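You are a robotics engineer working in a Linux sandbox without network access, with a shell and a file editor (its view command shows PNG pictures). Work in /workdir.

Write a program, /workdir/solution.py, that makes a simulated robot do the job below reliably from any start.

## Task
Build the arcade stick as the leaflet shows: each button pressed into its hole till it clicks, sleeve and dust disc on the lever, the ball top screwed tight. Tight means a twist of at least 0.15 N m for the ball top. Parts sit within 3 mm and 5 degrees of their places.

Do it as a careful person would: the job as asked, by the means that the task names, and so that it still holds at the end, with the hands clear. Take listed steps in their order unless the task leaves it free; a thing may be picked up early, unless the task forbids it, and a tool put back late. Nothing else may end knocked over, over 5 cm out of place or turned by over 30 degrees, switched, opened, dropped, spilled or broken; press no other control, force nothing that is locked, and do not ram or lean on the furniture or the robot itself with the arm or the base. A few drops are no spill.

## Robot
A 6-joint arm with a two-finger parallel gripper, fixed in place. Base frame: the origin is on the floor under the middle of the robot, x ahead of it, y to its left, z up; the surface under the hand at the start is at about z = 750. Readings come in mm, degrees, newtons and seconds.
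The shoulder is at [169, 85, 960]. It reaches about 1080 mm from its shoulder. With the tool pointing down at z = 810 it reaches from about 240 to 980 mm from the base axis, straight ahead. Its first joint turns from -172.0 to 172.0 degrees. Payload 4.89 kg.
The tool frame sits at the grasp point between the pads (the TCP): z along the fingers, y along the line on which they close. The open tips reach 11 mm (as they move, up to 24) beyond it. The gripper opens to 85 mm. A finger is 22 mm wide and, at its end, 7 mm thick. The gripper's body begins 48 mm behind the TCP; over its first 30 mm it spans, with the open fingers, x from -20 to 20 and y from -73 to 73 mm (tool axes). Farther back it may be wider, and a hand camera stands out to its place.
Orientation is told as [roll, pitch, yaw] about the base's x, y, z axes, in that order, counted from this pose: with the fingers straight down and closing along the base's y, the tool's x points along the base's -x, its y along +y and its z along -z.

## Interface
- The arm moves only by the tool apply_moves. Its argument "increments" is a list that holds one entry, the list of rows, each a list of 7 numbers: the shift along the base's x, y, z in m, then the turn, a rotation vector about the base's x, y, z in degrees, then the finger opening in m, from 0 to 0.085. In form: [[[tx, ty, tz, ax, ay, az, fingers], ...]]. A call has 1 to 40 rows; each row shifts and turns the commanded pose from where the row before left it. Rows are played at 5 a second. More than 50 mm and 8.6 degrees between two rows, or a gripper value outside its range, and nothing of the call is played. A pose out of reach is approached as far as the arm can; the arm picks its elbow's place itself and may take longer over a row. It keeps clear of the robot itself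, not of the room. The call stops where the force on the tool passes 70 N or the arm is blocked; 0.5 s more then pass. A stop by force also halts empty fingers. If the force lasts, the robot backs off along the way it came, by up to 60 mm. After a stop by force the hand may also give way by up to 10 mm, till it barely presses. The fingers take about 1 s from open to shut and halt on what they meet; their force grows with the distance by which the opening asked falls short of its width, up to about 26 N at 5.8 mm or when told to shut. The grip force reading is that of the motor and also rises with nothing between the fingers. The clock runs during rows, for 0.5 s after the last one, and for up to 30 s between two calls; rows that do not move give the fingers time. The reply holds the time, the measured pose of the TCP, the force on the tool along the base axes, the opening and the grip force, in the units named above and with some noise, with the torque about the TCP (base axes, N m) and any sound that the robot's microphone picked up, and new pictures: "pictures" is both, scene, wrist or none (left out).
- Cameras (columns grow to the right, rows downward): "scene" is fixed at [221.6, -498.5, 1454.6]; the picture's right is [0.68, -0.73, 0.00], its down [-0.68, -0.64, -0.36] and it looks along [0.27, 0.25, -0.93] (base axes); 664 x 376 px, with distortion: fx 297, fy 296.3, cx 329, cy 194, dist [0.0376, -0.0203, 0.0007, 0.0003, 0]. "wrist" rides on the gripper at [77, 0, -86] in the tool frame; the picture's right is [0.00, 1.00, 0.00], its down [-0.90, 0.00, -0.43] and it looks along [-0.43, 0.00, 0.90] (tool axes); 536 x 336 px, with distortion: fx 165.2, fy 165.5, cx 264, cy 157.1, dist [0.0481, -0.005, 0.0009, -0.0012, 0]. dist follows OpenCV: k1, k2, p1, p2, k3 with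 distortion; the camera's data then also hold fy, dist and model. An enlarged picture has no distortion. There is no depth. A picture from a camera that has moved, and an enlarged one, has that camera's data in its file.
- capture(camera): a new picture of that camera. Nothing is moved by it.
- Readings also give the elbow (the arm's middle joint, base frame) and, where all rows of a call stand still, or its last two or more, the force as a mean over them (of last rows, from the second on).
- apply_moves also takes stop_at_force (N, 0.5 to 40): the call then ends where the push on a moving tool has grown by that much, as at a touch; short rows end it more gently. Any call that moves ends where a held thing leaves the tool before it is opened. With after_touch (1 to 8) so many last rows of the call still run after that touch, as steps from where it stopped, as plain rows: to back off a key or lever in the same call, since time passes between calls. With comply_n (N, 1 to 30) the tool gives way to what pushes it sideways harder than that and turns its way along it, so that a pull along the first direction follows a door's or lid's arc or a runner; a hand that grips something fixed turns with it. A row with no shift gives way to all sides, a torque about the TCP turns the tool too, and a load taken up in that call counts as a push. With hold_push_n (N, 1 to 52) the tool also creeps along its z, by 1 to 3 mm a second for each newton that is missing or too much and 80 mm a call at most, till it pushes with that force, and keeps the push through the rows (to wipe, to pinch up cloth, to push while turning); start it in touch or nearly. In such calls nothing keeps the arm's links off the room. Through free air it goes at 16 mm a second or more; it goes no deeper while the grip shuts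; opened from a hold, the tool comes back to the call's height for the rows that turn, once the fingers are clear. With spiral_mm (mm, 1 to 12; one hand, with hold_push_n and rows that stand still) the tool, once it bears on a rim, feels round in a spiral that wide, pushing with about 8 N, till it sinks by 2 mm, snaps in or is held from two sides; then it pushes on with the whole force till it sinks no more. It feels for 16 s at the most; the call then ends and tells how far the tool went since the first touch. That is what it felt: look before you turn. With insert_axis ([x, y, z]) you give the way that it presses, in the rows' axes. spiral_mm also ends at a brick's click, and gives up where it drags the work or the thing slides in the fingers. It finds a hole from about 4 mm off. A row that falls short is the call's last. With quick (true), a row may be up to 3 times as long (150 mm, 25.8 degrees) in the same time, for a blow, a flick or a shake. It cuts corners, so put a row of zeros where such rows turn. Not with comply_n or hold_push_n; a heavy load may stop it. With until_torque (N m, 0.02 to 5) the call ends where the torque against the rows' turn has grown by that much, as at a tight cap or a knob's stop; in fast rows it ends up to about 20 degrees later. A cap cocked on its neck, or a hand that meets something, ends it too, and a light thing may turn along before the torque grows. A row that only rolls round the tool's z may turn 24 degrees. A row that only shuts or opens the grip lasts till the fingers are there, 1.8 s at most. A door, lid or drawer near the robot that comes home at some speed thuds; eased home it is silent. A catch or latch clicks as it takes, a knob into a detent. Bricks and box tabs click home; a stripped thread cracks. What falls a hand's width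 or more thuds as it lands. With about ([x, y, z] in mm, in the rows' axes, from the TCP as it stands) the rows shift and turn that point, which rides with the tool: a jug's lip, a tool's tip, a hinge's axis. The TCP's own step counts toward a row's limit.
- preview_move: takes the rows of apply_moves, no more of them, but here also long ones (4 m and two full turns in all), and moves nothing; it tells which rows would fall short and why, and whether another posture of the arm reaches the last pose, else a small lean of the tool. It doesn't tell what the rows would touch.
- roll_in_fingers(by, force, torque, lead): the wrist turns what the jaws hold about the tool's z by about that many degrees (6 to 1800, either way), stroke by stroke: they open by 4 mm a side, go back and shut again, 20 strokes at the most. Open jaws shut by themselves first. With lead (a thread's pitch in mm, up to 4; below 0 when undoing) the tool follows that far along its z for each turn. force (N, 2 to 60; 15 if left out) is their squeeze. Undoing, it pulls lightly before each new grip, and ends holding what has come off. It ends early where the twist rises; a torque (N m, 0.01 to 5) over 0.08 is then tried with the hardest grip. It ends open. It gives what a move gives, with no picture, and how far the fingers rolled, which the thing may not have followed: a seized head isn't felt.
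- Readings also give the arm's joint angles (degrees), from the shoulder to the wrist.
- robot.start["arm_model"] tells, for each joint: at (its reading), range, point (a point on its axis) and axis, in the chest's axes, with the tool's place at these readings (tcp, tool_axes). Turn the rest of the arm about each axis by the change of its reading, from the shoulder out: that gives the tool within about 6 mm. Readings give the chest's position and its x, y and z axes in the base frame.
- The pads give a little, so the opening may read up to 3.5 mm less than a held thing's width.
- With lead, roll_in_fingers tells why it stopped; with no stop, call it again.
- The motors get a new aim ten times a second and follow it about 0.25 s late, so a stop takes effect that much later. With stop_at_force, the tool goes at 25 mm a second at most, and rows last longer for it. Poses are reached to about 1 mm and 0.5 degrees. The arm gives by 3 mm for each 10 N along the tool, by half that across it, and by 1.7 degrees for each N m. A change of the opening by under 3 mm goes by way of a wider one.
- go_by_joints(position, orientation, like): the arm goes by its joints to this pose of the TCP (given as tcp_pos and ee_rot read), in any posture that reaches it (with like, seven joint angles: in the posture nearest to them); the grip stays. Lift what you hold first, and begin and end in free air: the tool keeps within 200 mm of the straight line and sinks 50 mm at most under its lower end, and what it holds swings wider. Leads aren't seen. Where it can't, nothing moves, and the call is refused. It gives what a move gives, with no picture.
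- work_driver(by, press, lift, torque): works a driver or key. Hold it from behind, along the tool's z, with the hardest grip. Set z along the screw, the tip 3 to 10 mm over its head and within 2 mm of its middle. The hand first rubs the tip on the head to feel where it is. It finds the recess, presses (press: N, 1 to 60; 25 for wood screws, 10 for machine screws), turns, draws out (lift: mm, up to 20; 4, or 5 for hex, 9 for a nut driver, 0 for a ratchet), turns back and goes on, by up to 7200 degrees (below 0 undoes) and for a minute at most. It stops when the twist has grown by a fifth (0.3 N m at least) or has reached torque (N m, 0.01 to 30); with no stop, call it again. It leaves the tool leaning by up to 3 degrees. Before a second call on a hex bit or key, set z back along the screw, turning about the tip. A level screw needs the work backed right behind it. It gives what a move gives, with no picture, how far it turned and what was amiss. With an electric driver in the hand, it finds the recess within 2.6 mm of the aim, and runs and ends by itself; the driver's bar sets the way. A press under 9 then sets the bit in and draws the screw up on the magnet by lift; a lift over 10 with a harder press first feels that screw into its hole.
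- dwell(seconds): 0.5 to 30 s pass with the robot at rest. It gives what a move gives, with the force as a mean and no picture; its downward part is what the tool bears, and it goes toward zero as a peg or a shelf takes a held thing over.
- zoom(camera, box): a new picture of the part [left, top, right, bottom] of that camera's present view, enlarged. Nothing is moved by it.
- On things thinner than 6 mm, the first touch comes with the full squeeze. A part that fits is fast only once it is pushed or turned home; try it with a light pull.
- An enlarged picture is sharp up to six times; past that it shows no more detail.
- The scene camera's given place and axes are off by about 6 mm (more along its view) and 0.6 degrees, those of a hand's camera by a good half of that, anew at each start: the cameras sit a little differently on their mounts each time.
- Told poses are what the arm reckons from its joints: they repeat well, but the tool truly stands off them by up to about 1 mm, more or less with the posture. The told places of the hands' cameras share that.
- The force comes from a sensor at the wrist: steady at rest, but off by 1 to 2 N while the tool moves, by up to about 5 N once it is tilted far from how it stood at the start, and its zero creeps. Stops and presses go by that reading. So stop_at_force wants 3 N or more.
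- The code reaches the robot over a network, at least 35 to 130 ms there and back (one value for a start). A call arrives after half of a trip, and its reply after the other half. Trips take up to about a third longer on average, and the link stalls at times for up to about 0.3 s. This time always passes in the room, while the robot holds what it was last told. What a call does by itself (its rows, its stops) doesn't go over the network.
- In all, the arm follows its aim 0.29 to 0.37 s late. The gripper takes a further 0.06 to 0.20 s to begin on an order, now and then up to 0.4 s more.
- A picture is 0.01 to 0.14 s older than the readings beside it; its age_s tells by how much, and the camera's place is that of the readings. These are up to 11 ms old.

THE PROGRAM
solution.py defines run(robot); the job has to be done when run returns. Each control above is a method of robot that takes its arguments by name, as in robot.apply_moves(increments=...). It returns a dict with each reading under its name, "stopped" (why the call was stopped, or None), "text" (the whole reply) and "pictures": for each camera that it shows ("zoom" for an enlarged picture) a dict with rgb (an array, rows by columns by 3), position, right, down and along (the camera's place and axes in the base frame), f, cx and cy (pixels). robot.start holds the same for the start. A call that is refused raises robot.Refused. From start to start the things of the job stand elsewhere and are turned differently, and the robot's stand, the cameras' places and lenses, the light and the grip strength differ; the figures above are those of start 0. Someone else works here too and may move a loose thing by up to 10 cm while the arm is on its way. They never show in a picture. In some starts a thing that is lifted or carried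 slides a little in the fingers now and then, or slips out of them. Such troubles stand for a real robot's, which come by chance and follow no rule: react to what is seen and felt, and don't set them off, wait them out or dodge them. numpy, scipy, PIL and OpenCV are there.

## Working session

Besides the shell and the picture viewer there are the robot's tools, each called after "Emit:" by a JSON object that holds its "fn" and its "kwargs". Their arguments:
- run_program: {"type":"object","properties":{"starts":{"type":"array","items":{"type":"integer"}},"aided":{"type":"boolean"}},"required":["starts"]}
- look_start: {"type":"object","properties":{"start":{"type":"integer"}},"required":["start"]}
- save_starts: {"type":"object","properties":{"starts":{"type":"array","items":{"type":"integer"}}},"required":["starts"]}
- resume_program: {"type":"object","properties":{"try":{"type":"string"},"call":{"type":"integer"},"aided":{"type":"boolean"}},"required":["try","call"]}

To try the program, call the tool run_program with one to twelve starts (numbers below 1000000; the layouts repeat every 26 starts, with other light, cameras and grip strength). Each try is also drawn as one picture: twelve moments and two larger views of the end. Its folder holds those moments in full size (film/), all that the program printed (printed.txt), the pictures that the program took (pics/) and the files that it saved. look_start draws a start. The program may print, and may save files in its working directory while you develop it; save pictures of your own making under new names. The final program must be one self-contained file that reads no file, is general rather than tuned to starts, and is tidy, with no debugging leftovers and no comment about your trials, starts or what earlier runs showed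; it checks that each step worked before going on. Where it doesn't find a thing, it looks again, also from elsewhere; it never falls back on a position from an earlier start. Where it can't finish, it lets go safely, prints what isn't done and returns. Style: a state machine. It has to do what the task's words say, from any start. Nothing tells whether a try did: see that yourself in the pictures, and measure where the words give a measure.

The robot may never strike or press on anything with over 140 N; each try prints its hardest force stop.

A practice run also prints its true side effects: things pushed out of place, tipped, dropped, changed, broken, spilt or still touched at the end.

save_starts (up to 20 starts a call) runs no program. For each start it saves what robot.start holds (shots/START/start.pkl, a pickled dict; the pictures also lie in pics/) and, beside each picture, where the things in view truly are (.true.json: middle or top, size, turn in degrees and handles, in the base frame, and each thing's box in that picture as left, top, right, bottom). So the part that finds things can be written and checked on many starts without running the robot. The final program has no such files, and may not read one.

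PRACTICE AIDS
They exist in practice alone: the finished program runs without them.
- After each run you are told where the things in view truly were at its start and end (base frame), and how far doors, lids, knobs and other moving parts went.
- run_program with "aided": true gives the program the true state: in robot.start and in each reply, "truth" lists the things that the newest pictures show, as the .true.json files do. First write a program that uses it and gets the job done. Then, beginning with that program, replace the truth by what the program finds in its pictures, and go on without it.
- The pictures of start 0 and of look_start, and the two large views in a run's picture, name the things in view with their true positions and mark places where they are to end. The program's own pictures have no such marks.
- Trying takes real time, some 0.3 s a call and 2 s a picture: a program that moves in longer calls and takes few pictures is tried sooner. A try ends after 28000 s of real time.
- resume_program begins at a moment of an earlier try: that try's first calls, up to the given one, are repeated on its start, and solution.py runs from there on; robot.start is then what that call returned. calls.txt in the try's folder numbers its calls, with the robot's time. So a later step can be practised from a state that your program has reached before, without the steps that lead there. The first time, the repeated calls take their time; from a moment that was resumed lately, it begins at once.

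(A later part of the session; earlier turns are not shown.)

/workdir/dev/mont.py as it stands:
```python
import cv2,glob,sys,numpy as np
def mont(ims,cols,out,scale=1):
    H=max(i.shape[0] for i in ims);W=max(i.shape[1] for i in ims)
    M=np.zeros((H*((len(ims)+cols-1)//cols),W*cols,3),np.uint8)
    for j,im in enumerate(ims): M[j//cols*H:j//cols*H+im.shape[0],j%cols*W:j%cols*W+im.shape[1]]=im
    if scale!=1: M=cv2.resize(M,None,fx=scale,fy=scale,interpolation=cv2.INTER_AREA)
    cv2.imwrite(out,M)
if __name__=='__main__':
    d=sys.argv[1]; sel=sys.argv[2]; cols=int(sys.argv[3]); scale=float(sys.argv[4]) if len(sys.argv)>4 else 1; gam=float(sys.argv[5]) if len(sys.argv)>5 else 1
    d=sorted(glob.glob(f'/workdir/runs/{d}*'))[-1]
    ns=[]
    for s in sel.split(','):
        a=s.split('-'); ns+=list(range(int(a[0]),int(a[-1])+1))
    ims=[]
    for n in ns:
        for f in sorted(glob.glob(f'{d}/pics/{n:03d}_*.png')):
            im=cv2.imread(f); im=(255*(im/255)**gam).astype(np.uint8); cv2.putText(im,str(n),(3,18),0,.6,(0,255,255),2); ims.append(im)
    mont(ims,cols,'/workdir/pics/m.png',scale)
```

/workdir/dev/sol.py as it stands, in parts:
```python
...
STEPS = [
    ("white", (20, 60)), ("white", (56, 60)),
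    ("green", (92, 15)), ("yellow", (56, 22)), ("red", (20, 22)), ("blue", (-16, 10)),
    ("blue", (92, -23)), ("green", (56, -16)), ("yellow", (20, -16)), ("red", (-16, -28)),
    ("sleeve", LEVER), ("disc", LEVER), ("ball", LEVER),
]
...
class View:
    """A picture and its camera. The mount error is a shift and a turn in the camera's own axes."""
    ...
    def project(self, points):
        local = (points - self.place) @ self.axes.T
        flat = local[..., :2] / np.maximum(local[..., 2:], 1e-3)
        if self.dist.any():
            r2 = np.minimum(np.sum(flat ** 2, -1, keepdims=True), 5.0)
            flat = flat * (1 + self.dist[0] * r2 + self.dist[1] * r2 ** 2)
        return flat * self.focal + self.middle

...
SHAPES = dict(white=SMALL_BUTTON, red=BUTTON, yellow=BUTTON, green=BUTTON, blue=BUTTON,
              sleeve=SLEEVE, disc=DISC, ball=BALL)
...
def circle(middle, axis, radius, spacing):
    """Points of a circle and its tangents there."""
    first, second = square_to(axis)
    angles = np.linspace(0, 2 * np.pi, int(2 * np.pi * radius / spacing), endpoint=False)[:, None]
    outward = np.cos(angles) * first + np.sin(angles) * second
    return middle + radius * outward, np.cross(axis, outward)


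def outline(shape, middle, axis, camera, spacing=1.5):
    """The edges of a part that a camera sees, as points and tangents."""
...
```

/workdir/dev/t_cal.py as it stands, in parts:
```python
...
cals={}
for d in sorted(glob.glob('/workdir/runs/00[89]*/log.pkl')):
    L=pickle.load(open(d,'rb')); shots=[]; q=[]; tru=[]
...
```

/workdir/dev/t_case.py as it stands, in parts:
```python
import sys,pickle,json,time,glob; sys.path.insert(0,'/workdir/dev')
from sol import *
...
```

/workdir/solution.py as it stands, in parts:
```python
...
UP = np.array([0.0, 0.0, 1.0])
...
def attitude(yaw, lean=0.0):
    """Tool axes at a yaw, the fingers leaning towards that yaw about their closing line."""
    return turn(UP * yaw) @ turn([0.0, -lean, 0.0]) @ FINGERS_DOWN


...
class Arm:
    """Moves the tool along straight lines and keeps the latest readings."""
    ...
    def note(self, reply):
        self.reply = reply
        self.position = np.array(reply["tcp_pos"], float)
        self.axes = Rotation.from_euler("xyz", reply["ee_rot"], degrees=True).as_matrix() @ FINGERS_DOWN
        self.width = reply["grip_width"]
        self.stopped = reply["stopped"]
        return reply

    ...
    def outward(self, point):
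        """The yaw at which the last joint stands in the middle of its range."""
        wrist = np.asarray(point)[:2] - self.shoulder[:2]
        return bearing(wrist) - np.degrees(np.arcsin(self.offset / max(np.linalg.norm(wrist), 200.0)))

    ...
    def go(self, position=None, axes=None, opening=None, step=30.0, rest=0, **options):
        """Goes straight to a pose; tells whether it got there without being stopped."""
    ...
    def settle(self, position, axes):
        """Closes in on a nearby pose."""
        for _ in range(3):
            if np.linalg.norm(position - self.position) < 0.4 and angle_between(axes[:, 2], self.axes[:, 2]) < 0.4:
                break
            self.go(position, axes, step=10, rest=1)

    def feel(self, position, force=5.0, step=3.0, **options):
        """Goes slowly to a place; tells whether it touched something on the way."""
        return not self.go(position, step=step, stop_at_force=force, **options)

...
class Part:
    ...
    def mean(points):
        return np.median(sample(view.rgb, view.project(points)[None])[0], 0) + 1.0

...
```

Emit:
{"fn": "run_program", "kwargs": {"starts": [0,5,14]}}

```text
start 0: the program ran to its end; ended at 883 s after 513 calls; force stops 9, the hardest at 83 N; side effects: none; picture: runs/010_start0/film.png
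truly, at the start (base frame, mm): arcade stick case middle [525.0, -362.0, 792.0], turned -135.0 degrees; lever sleeve middle [635.0, -190.0, 762.0], turned -47.0 degrees; dust disc middle [585.0, -584.0, 764.0], turned -133.0 degrees; blue arcade button middle [578.0, -493.0, 766.0], turned -132.0 degrees; red arcade button middle [733.0, -212.0, 766.0], turned -69.0 degrees; yellow arcade button middle [820.0, -287.0, 766.0], turned 83.0 degrees; green arcade button middle [769.0, -384.0, 766.0], turned 109.0 degrees; red arcade button middle [532.0, -540.0, 766.0], turned 19.0 degrees; yellow arcade button middle [615.0, -458.0, 766.0], turned 50.0 degrees; green arcade button middle [729.0, -476.0, 766.0], turned -42.0 degrees; blue arcade button middle [714.0, -347.0, 766.0], turned 13.0 degrees; small white button middle [664.0, -393.0, 764.0], turned 78.0 degrees; small white button middle [669.0, -542.0, 764.0], turned -159.0 degrees; ball top middle [547.0, -626.0, 772.0], turned -133.0 degrees; thumb nut middle [356.0, -457.0, 756.0], turned -135.0 degrees; thumb nut middle [392.0, -492.0, 756.0], turned -135.0 degrees
truly, at the end (base frame, mm): arcade stick case middle [525.0, -362.0, 792.0], turned -135.0 degrees; lever sleeve middle [575.0, -305.0, 812.0], turned -62.0 degrees; dust disc middle [575.0, -306.0, 822.0], turned -118.0 degrees; blue arcade button middle [543.0, -358.0, 792.0], turned -172.0 degrees; red arcade button middle [516.0, -331.0, 792.0], turned -168.0 degrees; yellow arcade button middle [499.0, -365.0, 792.0], turned 3.0 degrees; green arcade button middle [470.0, -438.0, 792.0], turned 88.0 degrees; red arcade button middle [526.0, -392.0, 792.0], turned 28.0 degrees; yellow arcade button middle [501.0, -417.0, 792.0], turned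 137.0 degrees; green arcade button middle [474.0, -390.0, 792.0], turned -13.0 degrees; blue arcade button middle [443.0, -411.0, 792.0], turned -58.0 degrees; small white button middle [553.0, -419.0, 793.0], turned 67.0 degrees; small white button middle [528.0, -444.0, 793.0], turned 139.0 degrees; ball top middle [547.0, -626.0, 772.0], turned -133.0 degrees; round cell middle [436.0, -548.0, 764.0], turned -135.0 degrees; thumb nut middle [392.0, -492.0, 756.0], turned -135.0 degrees
6  0.02 -1.77 -0.05] share=0.27
      fit_case d=[ 0.7   0.04  2.02 -0.02] share=0.52
    [ 523.77 -362.83  800.17  224.93]
[11] approach #485 t=828 pic=117
   #487 apply_moves p=[ 820.6 -559.8  897.2] w=50.4 F=[0.5, 7.0, 2.7] T=[-0.28, 0.1, -0.08] stopped in row 9: the force on the tool passed its limit at 70 N (the readings are from after the stop); the commanded pose is now the measured one []
[11] recover #487 t=834 pic=117
[11] find_case #488 t=836 pic=117
      search_case [0.55, [ 523.77 -362.83  800.17  225.  ]]
      fit_case d=[-0.77  0.02 -2.18 -0.08] share=0.29
      fit_case d=[ 0.76 -0.12  1.89  0.03] share=0.51
    [ 523.76 -362.93  799.88  224.95]
[11] approach #492 t=842 pic=119
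   #494 apply_moves p=[ 818.3 -558.1  898.3] w=50.9 F=[-3.0, 4.8, 2.3] T=[-0.25, 0.21, -0.25] stopped in row 8: the force on the tool passed its limit at 70 N (the readings are from after the stop); the commanded pose is now the measured one []
[11] recover #494 t=847 pic=119
[11] find_case #495 t=849 pic=119
      search_case [0.55, [ 523.76 -362.93  799.88  225.  ]]
      fit_case d=[-0.7   0.14 -1.35 -0.08] share=0.26
      fit_case d=[ 0.77 -0.26  1.61  0.01] share=0.49
    [ 523.84 -363.05  800.13  224.94]
[11] approach #499 t=856 pic=121
   #501 apply_moves p=[ 819.  -558.7  898.2] w=51.1 F=[-3.6, 5.0, 2.4] T=[-0.33, 0.18, -0.26] stopped in row 8: the force on the tool passed its limit at 70 N (the readings are from after the stop); the commanded pose is now the measured one []
[11] recover #501 t=861 pic=121
[11] find_case #502 t=863 pic=121
      search_case [0.55, [ 523.84 -363.05  800.13  225.  ]]
      fit_case d=[-0.73  0.24 -1.87 -0.06] share=0.27
      fit_case d=[ 0.46  0.1   1.59 -0.02] share=0.51
    [ 523.56 -362.72  799.86  224.92]
[11] approach #506 t=869 pic=123
   #508 apply_moves p=[ 818.  -557.9  898.4] w=50.9 F=[-2.8, 5.3, 3.3] T=[-0.33, 0.24, -0.33] stopped in row 8: the force on the tool passed its limit at 70 N (the readings are from after the stop); the commanded pose is now the measured one []
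[11] recover #508 t=874 pic=123
[11] find_case #509 t=876 pic=123
      search_case [0.56, [ 523.56 -362.72  799.86  225.  ]]
      fit_case d=[-0.33  0.08 -1.39 -0.08] share=0.27
      fit_case d=[ 0.33 -0.36  1.85  0.  ] share=0.51
    [ 523.56 -362.99  800.31  224.92]
[11] give_up #513 t=883 pic=125
Not done: disc at (-76, -4) on the case.
Not done: ball at (-76, -4) on the case.
END done 11 calls 513 pics 125 t 882.7

start 5: the program ran to its end; ended at 737 s after 358 calls; force stops 0; side effects: none; picture: runs/010_start5/film.png
truly, at the start (base frame, mm): arcade stick case middle [534.0, 320.0, 792.0], turned -169.0 degrees; lever sleeve middle [603.0, 508.0, 762.0], turned -164.0 degrees; dust disc middle [832.0, 263.0, 764.0], turned -83.0 degrees; blue arcade button middle [760.0, 318.0, 766.0], turned -95.0 degrees; red arcade button middle [849.0, 621.0, 766.0], turned -1.0 degrees; yellow arcade button middle [824.0, 566.0, 766.0], turned 3.0 degrees; green arcade button middle [768.0, 661.0, 766.0], turned 16.0 degrees; red arcade button middle [763.0, 253.0, 766.0], turned 41.0 degrees; yellow arcade button middle [742.0, 393.0, 766.0], turned -15.0 degrees; green arcade button middle [721.0, 455.0, 766.0], turned -85.0 degrees; blue arcade button middle [803.0, 497.0, 766.0], turned -179.0 degrees; small white button middle [798.0, 373.0, 764.0], turned -91.0 degrees; small white button middle [646.0, 494.0, 764.0], turned -27.0 degrees; ball top middle [839.0, 206.0, 772.0], turned -83.0 degrees; thumb nut middle [575.0, 179.0, 756.0], turned -90.0 degrees; thumb nut middle [575.0, 129.0, 756.0], turned -90.0 degrees
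truly, at the end (base frame, mm): arcade stick case middle [534.0, 320.0, 792.0], turned -169.0 degrees; lever sleeve middle [607.0, 338.0, 812.0], turned 173.0 degrees; dust disc middle [607.0, 338.0, 801.0], turned -43.0 degrees; blue arcade button middle [551.0, 313.0, 792.0], turned -87.0 degrees; red arcade button middle [544.0, 351.0, 792.0], turned 30.0 degrees; yellow arcade button middle [511.0, 332.0, 792.0], turned -42.0 degrees; green arcade button middle [476.0, 325.0, 792.0], turned 162.0 degrees; red arcade button middle [518.0, 295.0, 792.0], turned -2.0 degrees; yellow arcade button middle [483.0, 288.0, 792.0], turned -64.0 degrees; green arcade button middle [446.0, 288.0, 792.0], turned -89.0 degrees; blue arcade button middle [439.0, 325.0, 792.0], turned -129.0 degrees; small white button middle [490.0, 250.0, 793.0], turned -94.0 degrees; small white button middle [525.0, 257.0, 793.0], turned -48.0 degrees; ball top middle [607.0, 338.0, 842.0], turned -49.0 degrees; thumb nut middle [575.0, 179.0, 756.0], turned -90.0 degrees; thumb nut middle [625.0, 179.0, 756.0], turned -90.0 degrees
604.4 509.7 761. ]t0s0.76 [yaw36lean-0, [-0.    0.   19.19]]
[10] grasp #290 t=507 pic=49
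    hold [ 0.2  -0.   19.28] [ 0.  0. -1.] w 12.7 [yaw36lean-0, [-0.    0.   19.19]]
[10] align #294 t=516 pic=49
      fit_case d=[ 0.12 -0.25 -0.19 -0.02] share=0.95
      fit_outline d=[ 0.65  0.41 -1.35] turn=[-0.  -0.1 -0. ] share=0.75
    hold [ 0.85  0.41 17.93] [ 0.  0. -1.] w 12.7 [yaw16lean-0, 0.00]
[10] lower #299 t=520 pic=51
    case [534.04 320.87 800.14 191.01]
[10] check #306 t=534 pic=51
      fit_outline d=[-0.52  0.2   0.96] turn=[0. 0. 0.] share=0.83
[11] approach #308 t=536 pic=52
    disc[832.4 263.5 764.1]t0s0.88 [yaw-24lean-0, [-0.    0.   17.37]]
[11] grasp #312 t=542 pic=53
    hold [-0.06 -0.   17.5 ] [-0.  0. -1.] w 37.9 [yaw-24lean-0, [-0.    0.   17.37]]
[11] align #316 t=551 pic=53
      fit_case d=[-0.12 -0.08  0.11 -0.  ] share=0.91
      fit_outline d=[-0.29  0.68 -0.25] turn=[-0.   -0.14 -0.  ] share=0.90
    hold [-0.36  0.68 17.26] [-0.  0. -1.] w 37.9 [yaw16lean0, 4.37]
[11] lower #321 t=556 pic=55
    case [533.93 320.79 800.24 191.  ]
[11] check #328 t=570 pic=55
      fit_outline d=[ 0.72  0.34 -0.05] turn=[0. 0. 0.] share=0.76
[12] approach #331 t=572 pic=56
    ball[839.2 207.2 771.4]t0s0.85 [yaw-36lean-0, [-0.    0.   13.78]]
[12] grasp #335 t=580 pic=57
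    hold [-0.05  0.   13.83] [ 0. -0. -1.] w 34.3 [yaw-36lean-0, [-0.    0.   13.78]]
[12] align #339 t=588 pic=57
      fit_case d=[ 0.07  0.17  0.01 -0.02] share=0.90
      fit_outline d=[-1.65  0.75  0.1 ] turn=[-0.   -0.02  0.  ] share=0.95
    hold [-1.7   0.75 13.93] [ 0. -0. -1.] w 34.3 [yaw24lean-0, 0.00]
[12] lower #344 t=594 pic=59
   #349 apply_moves p=[607.  338.1 859.4] w=34.3 F=[0.8, 0.4, 0.8] T=[0.11, 0.08, 0.02] stopped in row 9: the force on the tool changed by as much as was asked; the commanded pose now lies on the row's line, as far along as the tool got []
    case [534.   320.96 800.25 190.98]
[12] screw #349 t=602 pic=59
   #350 roll_in_fingers p=[608.1 338.8 858.5] w=51.1 F=[0.6, 0.6, 0.3] T=[-0.08, 0.1, -0.01] None []
   #351 roll_in_fingers p=[607.9 338.8 858.3] w=51.1 F=[0.4, 0.5, 0.2] T=[-0.05, 0.07, 0.01] None []
   #352 roll_in_fingers p=[608.  338.8 858.2] w=51.1 F=[1.0, 0.1, 0.1] T=[-0.01, 0.15, -0.03] the twist at the wrist rose to the torque asked for []
[12] check #354 t=732 pic=59
      fit_outline d=[-0.19 -0.01  0.97] turn=[0. 0. 0.] share=0.97
[13] inspect #356 t=734 pic=60
END done 13 calls 358 pics 61 t 736.8

start 14: the program ran to its end; ended at 931 s after 542 calls; force stops 4, the hardest at 72 N; side effects: none; picture: runs/010_start14/film.png
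truly, at the start (base frame, mm): arcade stick case middle [588.0, 107.0, 792.0], turned -86.0 degrees; lever sleeve middle [785.0, 221.0, 762.0], turned 159.0 degrees; dust disc middle [823.0, 12.0, 764.0], turned -88.0 degrees; blue arcade button middle [736.0, 57.0, 766.0], turned -90.0 degrees; red arcade button middle [752.0, 293.0, 766.0], turned -28.0 degrees; yellow arcade button middle [815.0, 175.0, 766.0], turned -171.0 degrees; green arcade button middle [833.0, 370.0, 766.0], turned 147.0 degrees; red arcade button middle [751.0, 1.0, 766.0], turned 118.0 degrees; yellow arcade button middle [710.0, 213.0, 766.0], turned 84.0 degrees; green arcade button middle [650.0, 333.0, 766.0], turned 88.0 degrees; blue arcade button middle [842.0, 241.0, 766.0], turned 127.0 degrees; small white button middle [663.0, 270.0, 764.0], turned -79.0 degrees; small white button middle [742.0, 106.0, 764.0], turned -111.0 degrees; ball top middle [853.0, -98.0, 766.0], turned -26.0 degrees; fume fan base middle [602.0, -250.0, 787.0], turned -90.0 degrees; thumb nut middle [575.0, -121.0, 756.0], turned -90.0 degrees
truly, at the end (base frame, mm): arcade stick case middle [587.0, 107.0, 792.0], turned -85.0 degrees; lever sleeve middle [604.0, 185.0, 806.0], turned 96.0 degrees; dust disc middle [823.0, 12.0, 764.0], turned -88.0 degrees; blue arcade button middle [596.0, 124.0, 792.0], turned -131.0 degrees; red arcade button middle [558.0, 121.0, 792.0], turned -82.0 degrees; yellow arcade button middle [573.0, 86.0, 792.0], turned -175.0 degrees; green arcade button middle [576.0, 50.0, 792.0], turned 43.0 degrees; red arcade button middle [611.0, 89.0, 792.0], turned 84.0 degrees; yellow arcade button middle [614.0, 53.0, 792.0], turned 123.0 degrees; green arcade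 button middle [610.0, 17.0, 792.0], turned -15.0 degrees; blue arcade button middle [572.0, 14.0, 792.0], turned 118.0 degrees; small white button middle [649.0, 92.0, 793.0], turned -108.0 degrees; small white button middle [652.0, 56.0, 793.0], turned 138.0 degrees; ball top middle [853.0, -98.0, 766.0], turned -26.0 degrees; thumb nut middle [625.0, -71.0, 756.0], turned -90.0 degrees; thumb nut middle [575.0, -71.0, 756.0], turned -90.0 degrees
=867 pic=145
    [disc[822.7  12.6 764.3]t0s0.76, sleeve[1053.4  -83.5  762.8]t0s0.59, ball[852.8 -96.6 766.5]t0s0.92]
[10] approach #514 t=870 pic=147
   #516 apply_moves p=[975.7 -54.6 900.3] w=26.8 F=[-7.3, -0.1, 2.6] T=[0.15, -0.27, 0.05] stopped in row 8: the force on the tool passed its limit at 70 N (the readings are from after the stop); the commanded pose is now the measured one []
[10] recover #516 t=877 pic=147
[10] find_case #517 t=879 pic=147
      search_case [0.59, [586.84 107.84 800.35 276.  ]]
      fit_case d=[-0.23  0.57 -2.83 -1.23] share=0.28
      fit_case d=[ 0.26 -0.44  3.06  0.01] share=0.58
    [586.88 107.96 800.58 274.78]
[10] approach #521 t=886 pic=149
   #523 apply_moves p=[1007.   -68.3  889.2] w=47.6 F=[-4.8, -0.5, 3.7] T=[0.17, -0.26, 0.13] stopped in row 9: the force on the tool passed its limit at 70 N (the readings are from after the stop); the commanded pose is now the measured one []
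[10] recover #523 t=892 pic=149
[10] find_case #524 t=894 pic=149
      search_case [0.58, [586.88 107.96 800.58 276.  ]]
      fit_case d=[-0.32  0.32 -4.03 -1.24] share=0.34
      fit_case d=[ 0.44 -0.25  3.71  0.02] share=0.60
    [587.   108.04 800.26 274.78]
[10] approach #528 t=900 pic=151
   #530 apply_moves p=[1009.8  -69.9  894.2] w=49.6 F=[-3.9, 0.6, 1.6] T=[0.17, -0.29, 0.11] stopped in row 9: the force on the tool passed its limit at 72 N (the readings are from after the stop); the commanded pose is now the measured one []
[10] recover #530 t=907 pic=151
[10] find_case #531 t=909 pic=151
      search_case [0.58, [587.   108.04 800.26 276.  ]]
      fit_case d=[-0.17  0.04 -0.98 -1.24] share=0.30
      fit_case d=[ 0.11 -0.15  1.17  0.03] share=0.59
    [586.94 107.93 800.45 274.79]
[10] approach #535 t=916 pic=153
   #537 apply_moves p=[991.3 -67.6 888.9] w=46.4 F=[-4.9, 0.7, 2.2] T=[0.06, -0.21, 0.06] stopped in row 8: the force on the tool passed its limit at 70 N (the readings are from after the stop); the commanded pose is now the measured one []
[10] recover #537 t=922 pic=153
[10] find_case #538 t=924 pic=153
      search_case [0.58, [586.94 107.93 800.45 276.  ]]
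      fit_case d=[-0.15  0.08 -0.91 -1.24] share=0.31
      fit_case d=[ 0.48 -0.01  0.95  0.05] share=0.58
    [587.27 108.   800.5  274.81]
[10] give_up #542 t=931 pic=155
Not done: sleeve at (-76, -4) on the case.
Not done: disc at (-76, -4) on the case.
Not done: ball at (-76, -4) on the case.
END done 10 calls 542 pics 155 t 931.1
```

```bash
cd /workdir && grep -v '^$' runs/010_start0/printed.txt | cut -c1-210 | sed -n 1,48p; echo ...; grep -v '^$' runs/010_start0/printed.txt | cut -c1-250 | awk '/^\[10\] approach/{f=1} f' | head -50; echo; grep -v '^$' runs/010_start14/printed.txt | cut -c1-250 | awk '/^\[10\] approach/{f=1} f' | head -40
```

```text
[0] find_case #0 t=0 pic=0
      search_case [0.85, [ 525. -365.  800.  225.]]
      search_case [0.83, [ 527.5 -365.   800.   225. ]]
      fit_case d=[-1.15 -2.13 -7.26 -0.19] share=0.18
      fit_case d=[0.62 0.01 0.06 0.01] share=0.95
    [ 526.97 -367.12  792.8   224.82]
[0] survey #5 t=8 pic=2
    [disc[ 582.8 -594.1  756.8]t0s0.78, red[ 741.1 -212.1  768.5]t0s0.74, white[ 672.9 -549.9  765.5]t0s0.74, blue[ 719.2 -354.   768.5]t0s0.72, yellow[ 827.3 -288.4  768.5]t0s0.72, green[ 776.3 -385.9  768.5]t
[0] calibrate #18 t=24 pic=8
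      search_case [0.84, [ 526.31 -359.76  792.8   225.  ]]
      search_case [0.86, [ 518.81 -359.76  792.8   225.  ]]
      calibrate 0.30
    [-0.26 -2.05 -8.14  0.03 -0.12  0.06] [ 523.94 -362.72  799.27  224.89]
[0] approach #40 t=64 pic=20
    white[ 663.1 -393.   771.9]t0s0.90 [yaw-42lean-0, [-0.    0.   16.38]]
[0] grasp #45 t=73 pic=21
    hold [-0.11 -0.   16.01] [ 0.  0. -1.] w 26.8 [yaw-42lean-0, [-0.    0.   16.38]]
[0] align #49 t=81 pic=21
      fit_case d=[-0.1   0.06  0.02  0.01] share=0.99
      fit_outline d=[-0.71 -0.84  0.77] turn=[0.   0.13 0.  ] share=0.86
    hold [-0.82 -0.84 16.78] [ 0.  0. -1.] w 26.8 [yaw-52lean-0, 6.50]
[0] lower #52 t=84 pic=23
    case [ 523.84 -362.65  799.3   224.91]
[0] press #59 t=96 pic=23
   #61 apply_moves p=[ 551.4 -419.5  830.9] w=0.0 F=[0.6, 0.2, 0.8] T=[-0.04, 0.06, 0.02] stopped in row 18: the force on the tool changed by as much as was asked; the commanded pose now lies on the row's line,
[1] approach #62 t=104 pic=23
    white[ 668.1 -542.3  772. ]t0s0.85 [yaw-48lean8, [ 1.32  0.   16.67]]
[1] grasp #65 t=108 pic=24
    hold [ 0.94  0.   16.  ] [-0.14  0.   -0.99] w 26.4 [yaw-48lean8, [ 1.32  0.   16.67]]
[1] align #72 t=120 pic=24
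      fit_case d=[ 0.16  0.03 -0.14  0.02] share=0.98
      fit_outline d=[-1.59 -0.43  3.2 ] turn=[0.   4.08 0.01] share=0.66
    hold [-0.65 -0.43 19.2 ] [-0.14  0.   -0.99] w 26.4 [yaw-108lean8, 7.77]
[1] lower #77 t=125 pic=26
    case [ 524.   -362.63  799.15  224.92]
[1] press #84 t=137 pic=26
   #89 apply_moves p=[ 527.2 -444.6  831. ] w=0.0 F=[0.8, -0.4, 1.0] T=[0.04, 0.11, 0.02] stopped in row 18: the force on the tool changed by as much as was asked; the commanded pose now lies on the row's line,
[2] approach #90 t=150 pic=26
    green[ 768.6 -384.7  774.3]t0s0.87 [yaw-36lean8, [ 1.32  0.   15.33]]
[2] grasp #94 t=156 pic=27
    hold [ 1.42  0.   14.92] [-0.14  0.   -0.99] w 32.9 [yaw-36lean8, [ 1.32  0.   15.33]]
[2] align #101 t=168 pic=27
      fit_case d=[ 0.11 -0.07 -0.16 -0.04] share=0.91
      fit_outline d=[-0.15 -0.57  0.09] turn=[-0.   -0.57 -0.  ] share=0.81
    hold [ 1.27 -0.57 15.  ] [-0.14  0.   -0.99] w 32.9 [yaw-56lean8, 8.14]
[2] lower #106 t=174 pic=29
   #111 apply_moves p=[ 469.6 -436.9  824.7] w=32.9 F=[0.2, 0.7, 0.3] T=[-0.12, 0.04, 0.0] stopped in row 12: the force on the tool changed by as much as was asked; the commanded pose now lies on the row's line
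    case [ 524.11 -362.69  798.99  224.89]
...
[10] approach #337 t=568 pic=65
    sleeve[ 634.4 -190.5  761.4]t0s0.95 [yaw-30lean-0, [-0.    0.   19.19]]
[10] grasp #341 t=574 pic=66
    hold [ 0.01 -0.   18.92] [ 0.01  0.   -1.  ] w 12.8 [yaw-30lean-0, [-0.    0.   19.19]]
[10] align #345 t=582 pic=66
      fit_case d=[ 0.15  0.23 -0.1   0.07] share=0.71
      fit_outline d=[-0.33 -0.36  0.51] turn=[-0.    0.44  0.  ] share=0.75
    hold [-0.33 -0.36 19.44] [ 0.01  0.   -1.  ] w 12.8 [yaw-40lean-0, 0.00]
[10] lower #348 t=585 pic=68
    case [ 524.01 -362.47  798.91  224.95]
[10] check #352 t=595 pic=68
      fit_outline d=[-0.4  -0.05  0.78] turn=[0. 0. 0.] share=0.88
[11] approach #354 t=597 pic=69
    disc[ 584.7 -584.7  762.8]t0s0.88 [yaw-66lean-0, [-0.    0.   17.37]]
[11] grasp #358 t=604 pic=70
    hold [-0.05  0.   17.65] [ 0.  0. -1.] w 37.6 [yaw-66lean-0, [-0.    0.   17.37]]
[11] align #365 t=615 pic=70
      fit_case d=[-0.18 -0.38  0.22 -0.03] share=0.69
      fit_outline d=[ 0.34 -0.96 -0.56] turn=[ 0.  -0.3 -0. ] share=0.88
    hold [ 0.29 -0.96 17.09] [ 0.  0. -1.] w 37.6 [yaw-46lean-0, 4.18]
[11] lower #370 t=621 pic=72
   #375 apply_moves p=[ 575.9 -306.9  842.2] w=37.6 F=[0.1, -0.6, 0.7] T=[0.1, 0.0, 0.01] stopped in row 10: the force on the tool changed by as much as was asked; the commanded pose now lies on the row's line, as far along as the tool got []
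    case [ 523.83 -362.85  799.13  224.92]
[11] check #377 t=631 pic=72
      fit_outline d=[ 0.19  0.19 -0.58] turn=[0. 0. 0.] share=0.33
[11] survey #380 t=634 pic=73
    [ball[ 545.5 -632.4  765.3]t0s0.94, sleeve[ 171.6 -714.8  761.6]t0s0.59, sleeve[ 232.7 -673.4  761.6]t0s0.53]
[11] find_case #409 t=684 pic=87
      search_case [0.54, [ 523.83 -362.85  799.13  225.  ]]
      fit_case d=[-0.8  -0.07 -1.07 -0.06] share=0.29
      fit_case d=[0.71 0.13 1.86 0.01] share=0.51
    [ 523.73 -362.78  799.92  224.95]
[11] approach #413 t=694 pic=89
[11] survey #413 t=694 pic=89
    [ball[ 547.1 -629.8  766.1]t0s0.92, white[ 386.  -627.2  772.6]t0s0.51]
[11] find_case #442 t=742 pic=103
      search_case [0.55, [ 523.73 -362.78  799.92  225.  ]]
      fit_case d=[-0.36  0.32 -4.83 -0.07] share=0.32
      fit_case d=[ 0.31 -0.39  4.63 -0.  ] share=0.50
    [ 523.68 -362.86  799.72  224.93]
[11] approach #446 t=752 pic=105
[11] survey #446 t=752 pic=105
    [ball[ 546.1 -630.3  765.9]t0s0.94, disc[ 899.3 -605.1  763.7]t0s0.57]
[11] approach #450 t=755 pic=107
   #452 apply_moves p=[ 822.4 -558.   897.1] w=49.6 F=[-0.1, 6.7, 2.9] T=[-0.29, 0.12, -0.15] stopped in row 9: the force on the tool passed its limit at 70 N (the readings are from after the stop); the commanded pose is now the measured one []
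[11] recover #452 t=762 pic=107
[11] find_case #453 t=764 pic=107
      search_case [0.55, [ 523.68 -362.86  799.72  225.  ]]
      fit_case d=[-0.73  0.11 -1.94 -0.06] share=0.27
      fit_case d=[ 0.88 -0.08  2.29 -0.02] share=0.48

[10] approach #280 t=483 pic=48
    sleeve[785.1 222.3 762.2]t0s0.93 [yaw6lean-0, [-0.    0.   19.19]]
[10] grasp #284 t=489 pic=49
    hold [-0.55 -0.   18.85] [ 0.  0. -1.] w 12.8 [yaw6lean-0, [-0.    0.   19.19]]
[10] align #291 t=500 pic=49
      fit_case d=[-0.03  0.1   0.08 -0.01] share=0.76
      fit_outline d=[  8.23   0.23 -11.95] turn=[-0.  -4.1  0. ] share=0.60
    hold [7.69 0.23 6.9 ] [ 0.  0. -1.] w 12.8 [yaw6lean-0, 0.00]
[10] lower #294 t=504 pic=51
   #299 apply_moves p=[581.6 183.5 854.8] w=12.4 F=[3.0, -1.6, 0.4] T=[0.02, -0.12, 0.0] stopped in row 3: the force on the tool changed by as much as was asked; the commanded pose now lies on the row's line, as far along as the tool got []
    case [587.74 108.   799.93 274.43]
[10] align #300 t=512 pic=51
      fit_case d=[-0.34  0.01 -0.29  0.21] share=0.78
      fit_outline d=[ 0.26 -0.22 -0.2 ] turn=[-0.   1.3 -0. ] share=0.54
    hold [7.94 0.01 6.7 ] [ 0.  0. -1.] w 12.4 [yaw6lean-0, 5.76]
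[10] lower #303 t=514 pic=53
   #308 apply_moves p=[585.5 183.8 857.2] w=12.4 F=[0.3, -1.3, 1.5] T=[0.01, -0.1, -0.01] stopped in row 3: the force on the tool changed by as much as was asked; the commanded pose now lies on the row's line, as far along as the tool got []
    case [587.4  108.01 799.64 274.65]
[10] align #309 t=522 pic=53
      fit_case d=[ 0.    0.14 -0.07  0.  ] share=0.78
      fit_outline d=[ 3.14  0.41 -3.71] turn=[-0.    0.97 -0.  ] share=0.62
    hold [11.08  0.42  3.  ] [ 0.  0. -1.] w 12.4 [yaw6lean-0, 5.96]
[10] lower #312 t=523 pic=55
   #317 apply_moves p=[588.9 184.5 847.1] w=12.4 F=[3.9, -1.1, 0.0] T=[0.06, -0.18, 0.0] stopped in row 7: the force on the tool changed by as much as was asked; the commanded pose now lies on the row's line, as far along as the tool got []
    case [587.4  108.16 799.56 274.65]
[10] align #318 t=532 pic=55
      fit_case d=[-0.38 -0.23 -0.05  0.12] share=0.78
      fit_outline d=[ 7.36  0.46 -9.21] turn=[-0.   0.5  0. ] share=0.61
    hold [18.44  0.88 -6.21] [ 0.  0. -1.] w 12.4 [yaw6lean0, 9.67]
[10] lower #321 t=534 pic=57
   #323 apply_moves p=[595.2 184.3 830.5] w=12.4 F=[-0.2, 0.0, 0.3] T=[0.01, -0.07, -0.02] stopped in row 10: the force on the tool changed by as much as was asked; the commanded pose now lies on the row's line, as far along as the tool got []
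    case [587.02 107.93 799.51 274.76]
[10] check #325 t=541 pic=57
      fit_outline d=[-16.43  -1.02  38.98] turn=[0. 0. 0.] share=0.50
[10] survey #328 t=545 pic=58
    [disc[823.6  12.2 763.5]t0s0.80, sleeve[ 575.9 -380.5  762. ]t0s0.63, white[ 709.1 -169.3  772.2]t0s0.58, white[ 812.5 -142.2  772.2]t0s0.56, ball[853.7 -97.4 765.7]t0s0.90]
[10] approach #348 t=576 pic=68
[10] approach #352 t=586 pic=69
[10] survey #352 t=586 pic=69
    [disc[823.6  12.7 763.5]t0s0.78, white[ 712.9 -171.6  772.2]t0s0.64, ball[853.4 -96.7 765.7]t0s0.95]
```

```bash
cd /workdir && for s in 0 5 14; do echo == $s; grep -v '^$' runs/010_start$s/printed.txt | grep -A1 -E "calibrate [0-9]" ; grep -E "fit_outline|fit_case|^\[.*(grasp|check)" runs/010_start$s/printed.txt | awk '/grasp/{printf "\n%s", $1; next} {$1=""; printf "%s |", $0}' | cut -c1-170 | head -15; echo; done
```

```text
== 0
      calibrate 0.30
    [-0.26 -2.05 -8.14  0.03 -0.12  0.06] [ 523.94 -362.72  799.27  224.89]
 d=[-1.15 -2.13 -7.26 -0.19] share=0.18 | d=[0.62 0.01 0.06 0.01] share=0.95 |
[0] d=[-0.1 0.06 0.02 0.01] share=0.99 | d=[-0.71 -0.84 0.77] turn=[0. 0.13 0. ] share=0.86 |
[1] d=[ 0.16 0.03 -0.14 0.02] share=0.98 | d=[-1.59 -0.43 3.2 ] turn=[0. 4.08 0.01] share=0.66 |
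[2] d=[ 0.11 -0.07 -0.16 -0.04] share=0.91 | d=[-0.15 -0.57 0.09] turn=[-0. -0.57 -0. ] share=0.81 |
[3] d=[-0.3 -0.11 0.52 -0.02] share=0.77 | d=[ 1.18 -0.25 -0.73] turn=[ 0. -0.01 -0. ] share=0.83 |
[4] d=[ 0.24 0.16 -0.33 0.04] share=0.80 | d=[-0.05 -0.56 0.18] turn=[0. 0.02 0. ] share=0.84 |
[5] d=[-0.22 0.13 0.14 0.04] share=0.83 | d=[-0.42 -0.81 0.19] turn=[ 0. -0.21 -0. ] share=0.80 |
[6]
[6] d=[-0.2 -0.3 0.05 -0.04] share=0.75 | d=[-0.3 -0.68 0.17] turn=[-0. 0.01 0. ] share=0.81 |
[7] d=[ 0.09 -0.09 0.08 -0.02] share=0.64 | d=[ 0.58 -0.23 -0.37] turn=[0. 0.05 0. ] share=0.81 |
[8] d=[ 0.31 0.41 -0.18 0.02] share=0.68 | d=[-0.51 -0.46 0.88] turn=[ 0. -0.13 -0. ] share=0.80 |
[9]
[9] d=[-0.18 -0.23 -0.27 -0.02] share=0.74 | d=[-0.49 -0.8 -0.04] turn=[ 0. -0.97 0. ] share=0.81 |
[10] d=[ 0.15 0.23 -0.1 0.07] share=0.71 | d=[-0.33 -0.36 0.51] turn=[-0. 0.44 0. ] share=0.75 | check #352 t=595 pic=68 | d=[-0.4 -0.05 0.78] turn=[0. 0. 0.] share=0.88 
[11] d=[-0.18 -0.38 0.22 -0.03] share=0.69 | d=[ 0.34 -0.96 -0.56] turn=[ 0. -0.3 -0. ] share=0.88 | check #377 t=631 pic=72 | d=[ 0.19 0.19 -0.58] turn=[0. 0. 0.] share=

== 5
      calibrate 0.13
    [ 1.96 -0.16 -3.46  0.11  0.1  -0.18] [534.03 320.75 800.3  190.99]
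 d=[ 0.05 -0.29 -3.38 -0.81] share=0.17 | d=[ 0.47 -0.43 0.69 -0. ] share=0.95 |
[0] d=[ 0.13 -0.04 -0.18 -0.02] share=0.96 | d=[-2.26 0.55 2.67] turn=[0. 4.59 0.02] share=0.74 |
[1] d=[-0.01 -0.06 0.15 -0.01] share=0.83 | d=[-0.59 0.4 0.58] turn=[-0. 0.02 -0. ] share=0.78 |
[2] d=[-0.2 0.18 0.14 -0.01] share=0.55 | d=[-0.41 0.72 -0.2 ] turn=[ 0. 0.16 -0. ] share=0.84 |
[3] d=[ 0.21 -0.31 0.05 -0.02] share=0.79 | d=[ 0.58 0.61 -0.43] turn=[ 0. -0.02 -0. ] share=0.81 |
[4] d=[ 0.28 0.25 -0.23 -0.01] share=0.85 | d=[0.55 0.88 0.18] turn=[ 0. -0.04 0. ] share=0.79 |
[5] d=[-0.28 0.14 0.23 0.08] share=0.80 | d=[ 0.17 0.58 -0.27] turn=[ 0. -0.14 0. ] share=0.79 |
[6] d=[-0.44 0.14 -0.41 -0.05] share=0.73 | d=[-0.67 0.74 -0.17] turn=[-0. -0.27 -0. ] share=0.80 |
[7] d=[ 0.2 -0.59 -0.05 -0.11] share=0.79 | d=[ 0.74 0.17 -0.57] turn=[-0.01 4.32 -0.02] share=0.65 |
[8] d=[0.04 0.56 0.42 0.08] share=0.67 | d=[0.49 0.8 0.46] turn=[-0. -0.01 -0. ] share=0.81 |
[9] d=[-0.03 0.08 -0.08 0.11] share=0.84 | d=[-0.61 0.32 -0.1 ] turn=[0. 0.21 0. ] share=0.76 |
[10] d=[ 0.12 -0.25 -0.19 -0.02] share=0.95 | d=[ 0.65 0.41 -1.35] turn=[-0. -0.1 -0. ] share=0.75 | check #306 t=534 pic=51 | d=[-0.52 0.2 0.96] turn=[0. 0. 0.] share=0.
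[11] d=[-0.12 -0.08 0.11 -0. ] share=0.91 | d=[-0.29 0.68 -0.25] turn=[-0. -0.14 -0. ] share=0.90 | check #328 t=570 pic=55 | d=[ 0.72 0.34 -0.05] turn=[0. 0. 0.] share=0
[12] d=[ 0.07 0.17 0.01 -0.02] share=0.90 | d=[-1.65 0.75 0.1 ] turn=[-0. -0.02 0. ] share=0.95 | check #354 t=732 pic=59 | d=[-0.19 -0.01 0.97] turn=[0. 0. 0.] share=0.9

== 14
      calibrate 0.15
    [ 0.99  0.35 -6.64 -0.04 -0.24 -0.21] [587.77 107.99 799.84 274.44]
 d=[-0.09 -2.5 -6.86 1.5 ] share=0.20 | d=[0.34 0.05 0.93 0.04] share=0.95 |
[0] d=[-0.01 -0.24 0.27 0.03] share=0.99 | d=[-1.39 0.7 1.24] turn=[-0. 4.53 -0.01] share=0.70 |
[1] d=[ 0.23 0.44 -0.07 -0.01] share=0.99 | d=[-0.44 0.39 1.6 ] turn=[ 0. 3.91 -0. ] share=0.57 |
[2] d=[-0.23 -0.27 -0.12 -0.01] share=0.94 | d=[1.66 0.94 0.13] turn=[ 0. -0.44 0. ] share=0.81 |
[3] d=[ 0.06 -0.13 0.03 -0.02] share=0.79 | d=[-0.14 0.83 0.1 ] turn=[ 0. -0.18 0. ] share=0.84 |
[4] d=[ 0.07 0.14 -0.01 0.04] share=0.81 | d=[0.23 0.52 0.36] turn=[ 0. -0.17 -0. ] share=0.75 |
[5] d=[-0.13 0.16 -0.05 -0. ] share=0.82 | d=[0.58 0.45 0.12] turn=[-0. -0.16 -0. ] share=0.81 |
[6] d=[-0.22 -0.17 0.24 -0.02] share=0.78 | d=[ 0.39 0.95 -0.14] turn=[-0. -0.25 -0. ] share=0.81 |
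[7] d=[ 0.12 0.31 -0.25 0.07] share=0.78 | d=[ 1.16 0.66 -0.06] turn=[-0. -0.17 -0. ] share=0.79 |
[8] d=[ 0.26 -0.07 -0.03 -0.07] share=0.74 | d=[0.16 1.33 0.25] turn=[-0. -0.13 0. ] share=0.83 |
[9] d=[-0.16 -0.26 -0. 0.02] share=0.72 | d=[ 0.94 0.66 -0.37] turn=[ 0. -0.01 -0. ] share=0.80 |
[10] d=[-0.03 0.1 0.08 -0.01] share=0.76 | d=[ 8.23 0.23 -11.95] turn=[-0. -4.1 0. ] share=0.60 | d=[-0.34 0.01 -0.29 0.21] share=0.78 | d=[ 0.26 -0.22 -0.2 ] turn=[-0. 1
```

```bash
cd /workdir && cat > dev/lg.py <<'E'
import sys,glob,pickle,cv2,numpy as np
sys.path.insert(0,'/workdir/dev')
from sol import *
from mont import mont
np.set_printoptions(precision=2,suppress=True,linewidth=200)
def load(run):
    d=sorted(glob.glob(f'/workdir/runs/{run}'))[-1]
    L=pickle.load(open(d+'/log.pkl','rb'))
    for i,l in enumerate(L):
        l['pic']['rgb']=cv2.imdecode(l['pic']['rgb'],1); l['i']=i
    return L
def view(l): return View(l['pic'],l['e'],l['bal'])
def show(l,pts=None,S=1,gamma=.6,txt=''):
    v=view(l); im=(255*np.clip(v.rgb[...,::-1]/255,0,1)**gamma).astype(np.uint8).copy()
    if S!=1: im=cv2.resize(im,None,fx=S,fy=S,interpolation=cv2.INTER_CUBIC)
    if pts is not None:
        for q in v.project(pts): cv2.circle(im,tuple(np.rint((q+.5)*S-.5).astype(int)),1 if S>1 else 0,(255,0,255),-1)
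    cv2.putText(im,f"{l['i']} [{l['done']}] {l['state']} {txt}",(3,16),0,.55,(0,255,255),2); return im
if __name__=='__main__':
    L=load(sys.argv[1]); ns=[]
    for s in sys.argv[2].split(','):
        a=s.split('-'); ns+=list(range(int(a[0]),int(a[-1])+1))
    mont([show(L[n]) for n in ns if n<len(L)],int(sys.argv[3]),'/workdir/pics/m.png',float(sys.argv[4]) if len(sys.argv)>4 else 1)
E
cat > /tmp/j.py <<'E'
import sys; sys.path.insert(0,'/workdir/dev')
from lg import *
ims=[]
for r in('010_start0','010_start5','010_start14'):
    L=load(r); seen=set()
    for a,l in zip(L,L[1:]):
        if l['state']=='align' and a['state']=='align' and a['n']==l['n']-1 and l['done'] in(0,1,2,10,11,12) and l['done'] not in seen:
            seen.add(l['done']); sh=SHAPES[STEPS[l['done']][0]]; v=view(l)
            P=outline(sh,l['p']+l['R']@l['hold'][0],l['R']@l['hold'][1],v.place,2)[0]
            ims.append(show(l,P)[:,100:436])
mont(ims,6,'/workdir/pics/m.png',.95)
E
python3 /tmp/j.py
```

```text
(no output)
```

View /workdir/pics/m.png

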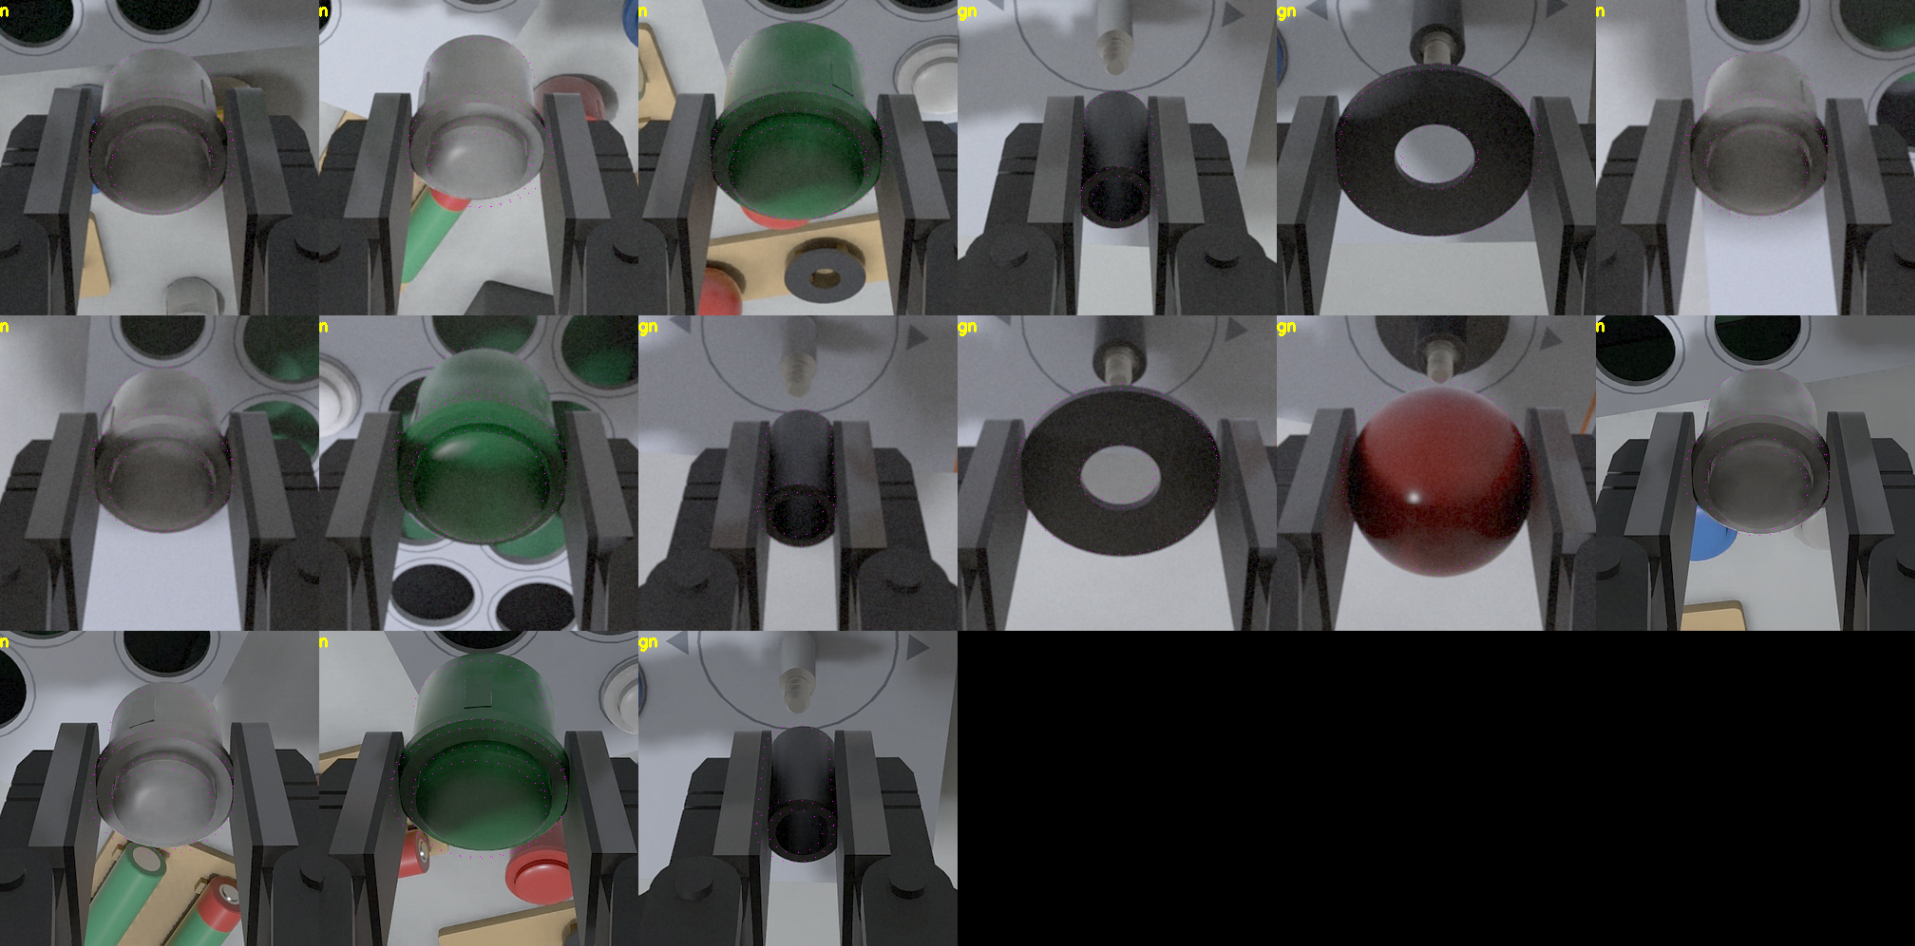

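```bash
cd /workdir && cat > dev/e5.py <<'E'

def run(robot):
    np.set_printoptions(precision=2, suppress=True, linewidth=220)
    arm=Arm(robot); rng=np.random.default_rng(1); E={}
    for i in range(10):
        P=np.array([rng.uniform(400,580),rng.uniform(-400,-200),880.]); A=attitude(arm.outward(P)+rng.uniform(-60,60))
        for m in 'ABCD':
            arm.go(P+[rng.uniform(-60,60),rng.uniform(-60,60),50],A); arm.go(P+50*UP,A,rest=2); out=[]
            e=lambda z:out.append((arm.position-P-z*UP))
            e(50)
            if m=='A':
                arm.go(P+14*UP,A,step=12,rest=1); e(14); arm.settle(P+14*UP,A); e(14); arm.feel(P,4,2); e(0)
            if m=='B':
                arm.go(P+20*UP,A,step=12,rest=1); e(20); arm.feel(P+10*UP,4,2); e(10); arm.feel(P+5*UP,4,2); e(5); arm.feel(P,4,2); e(0)
            if m=='C':
                arm.go(P+20*UP,A,step=12); e(20); arm.go(P+12*UP,A,step=3); e(12); arm.go(P+6*UP,A,step=2); e(6); arm.feel(P,4,2); e(0)
            if m=='D':
                arm.go(P+14*UP,A,step=12,rest=1); e(14); arm.feel(P,4,2); e(0); arm.note(robot.dwell(seconds=2)); e(0)
            E.setdefault(m,[]).append(out)
    for m in E:
        X=np.array(E[m]); print(m); print(np.linalg.norm(X[...,:2],axis=2).T); print('z',X[...,2].mean(0))
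E
cat src/[a-f]*.py dev/e5.py > solution.py
```

```text
(no output)
```

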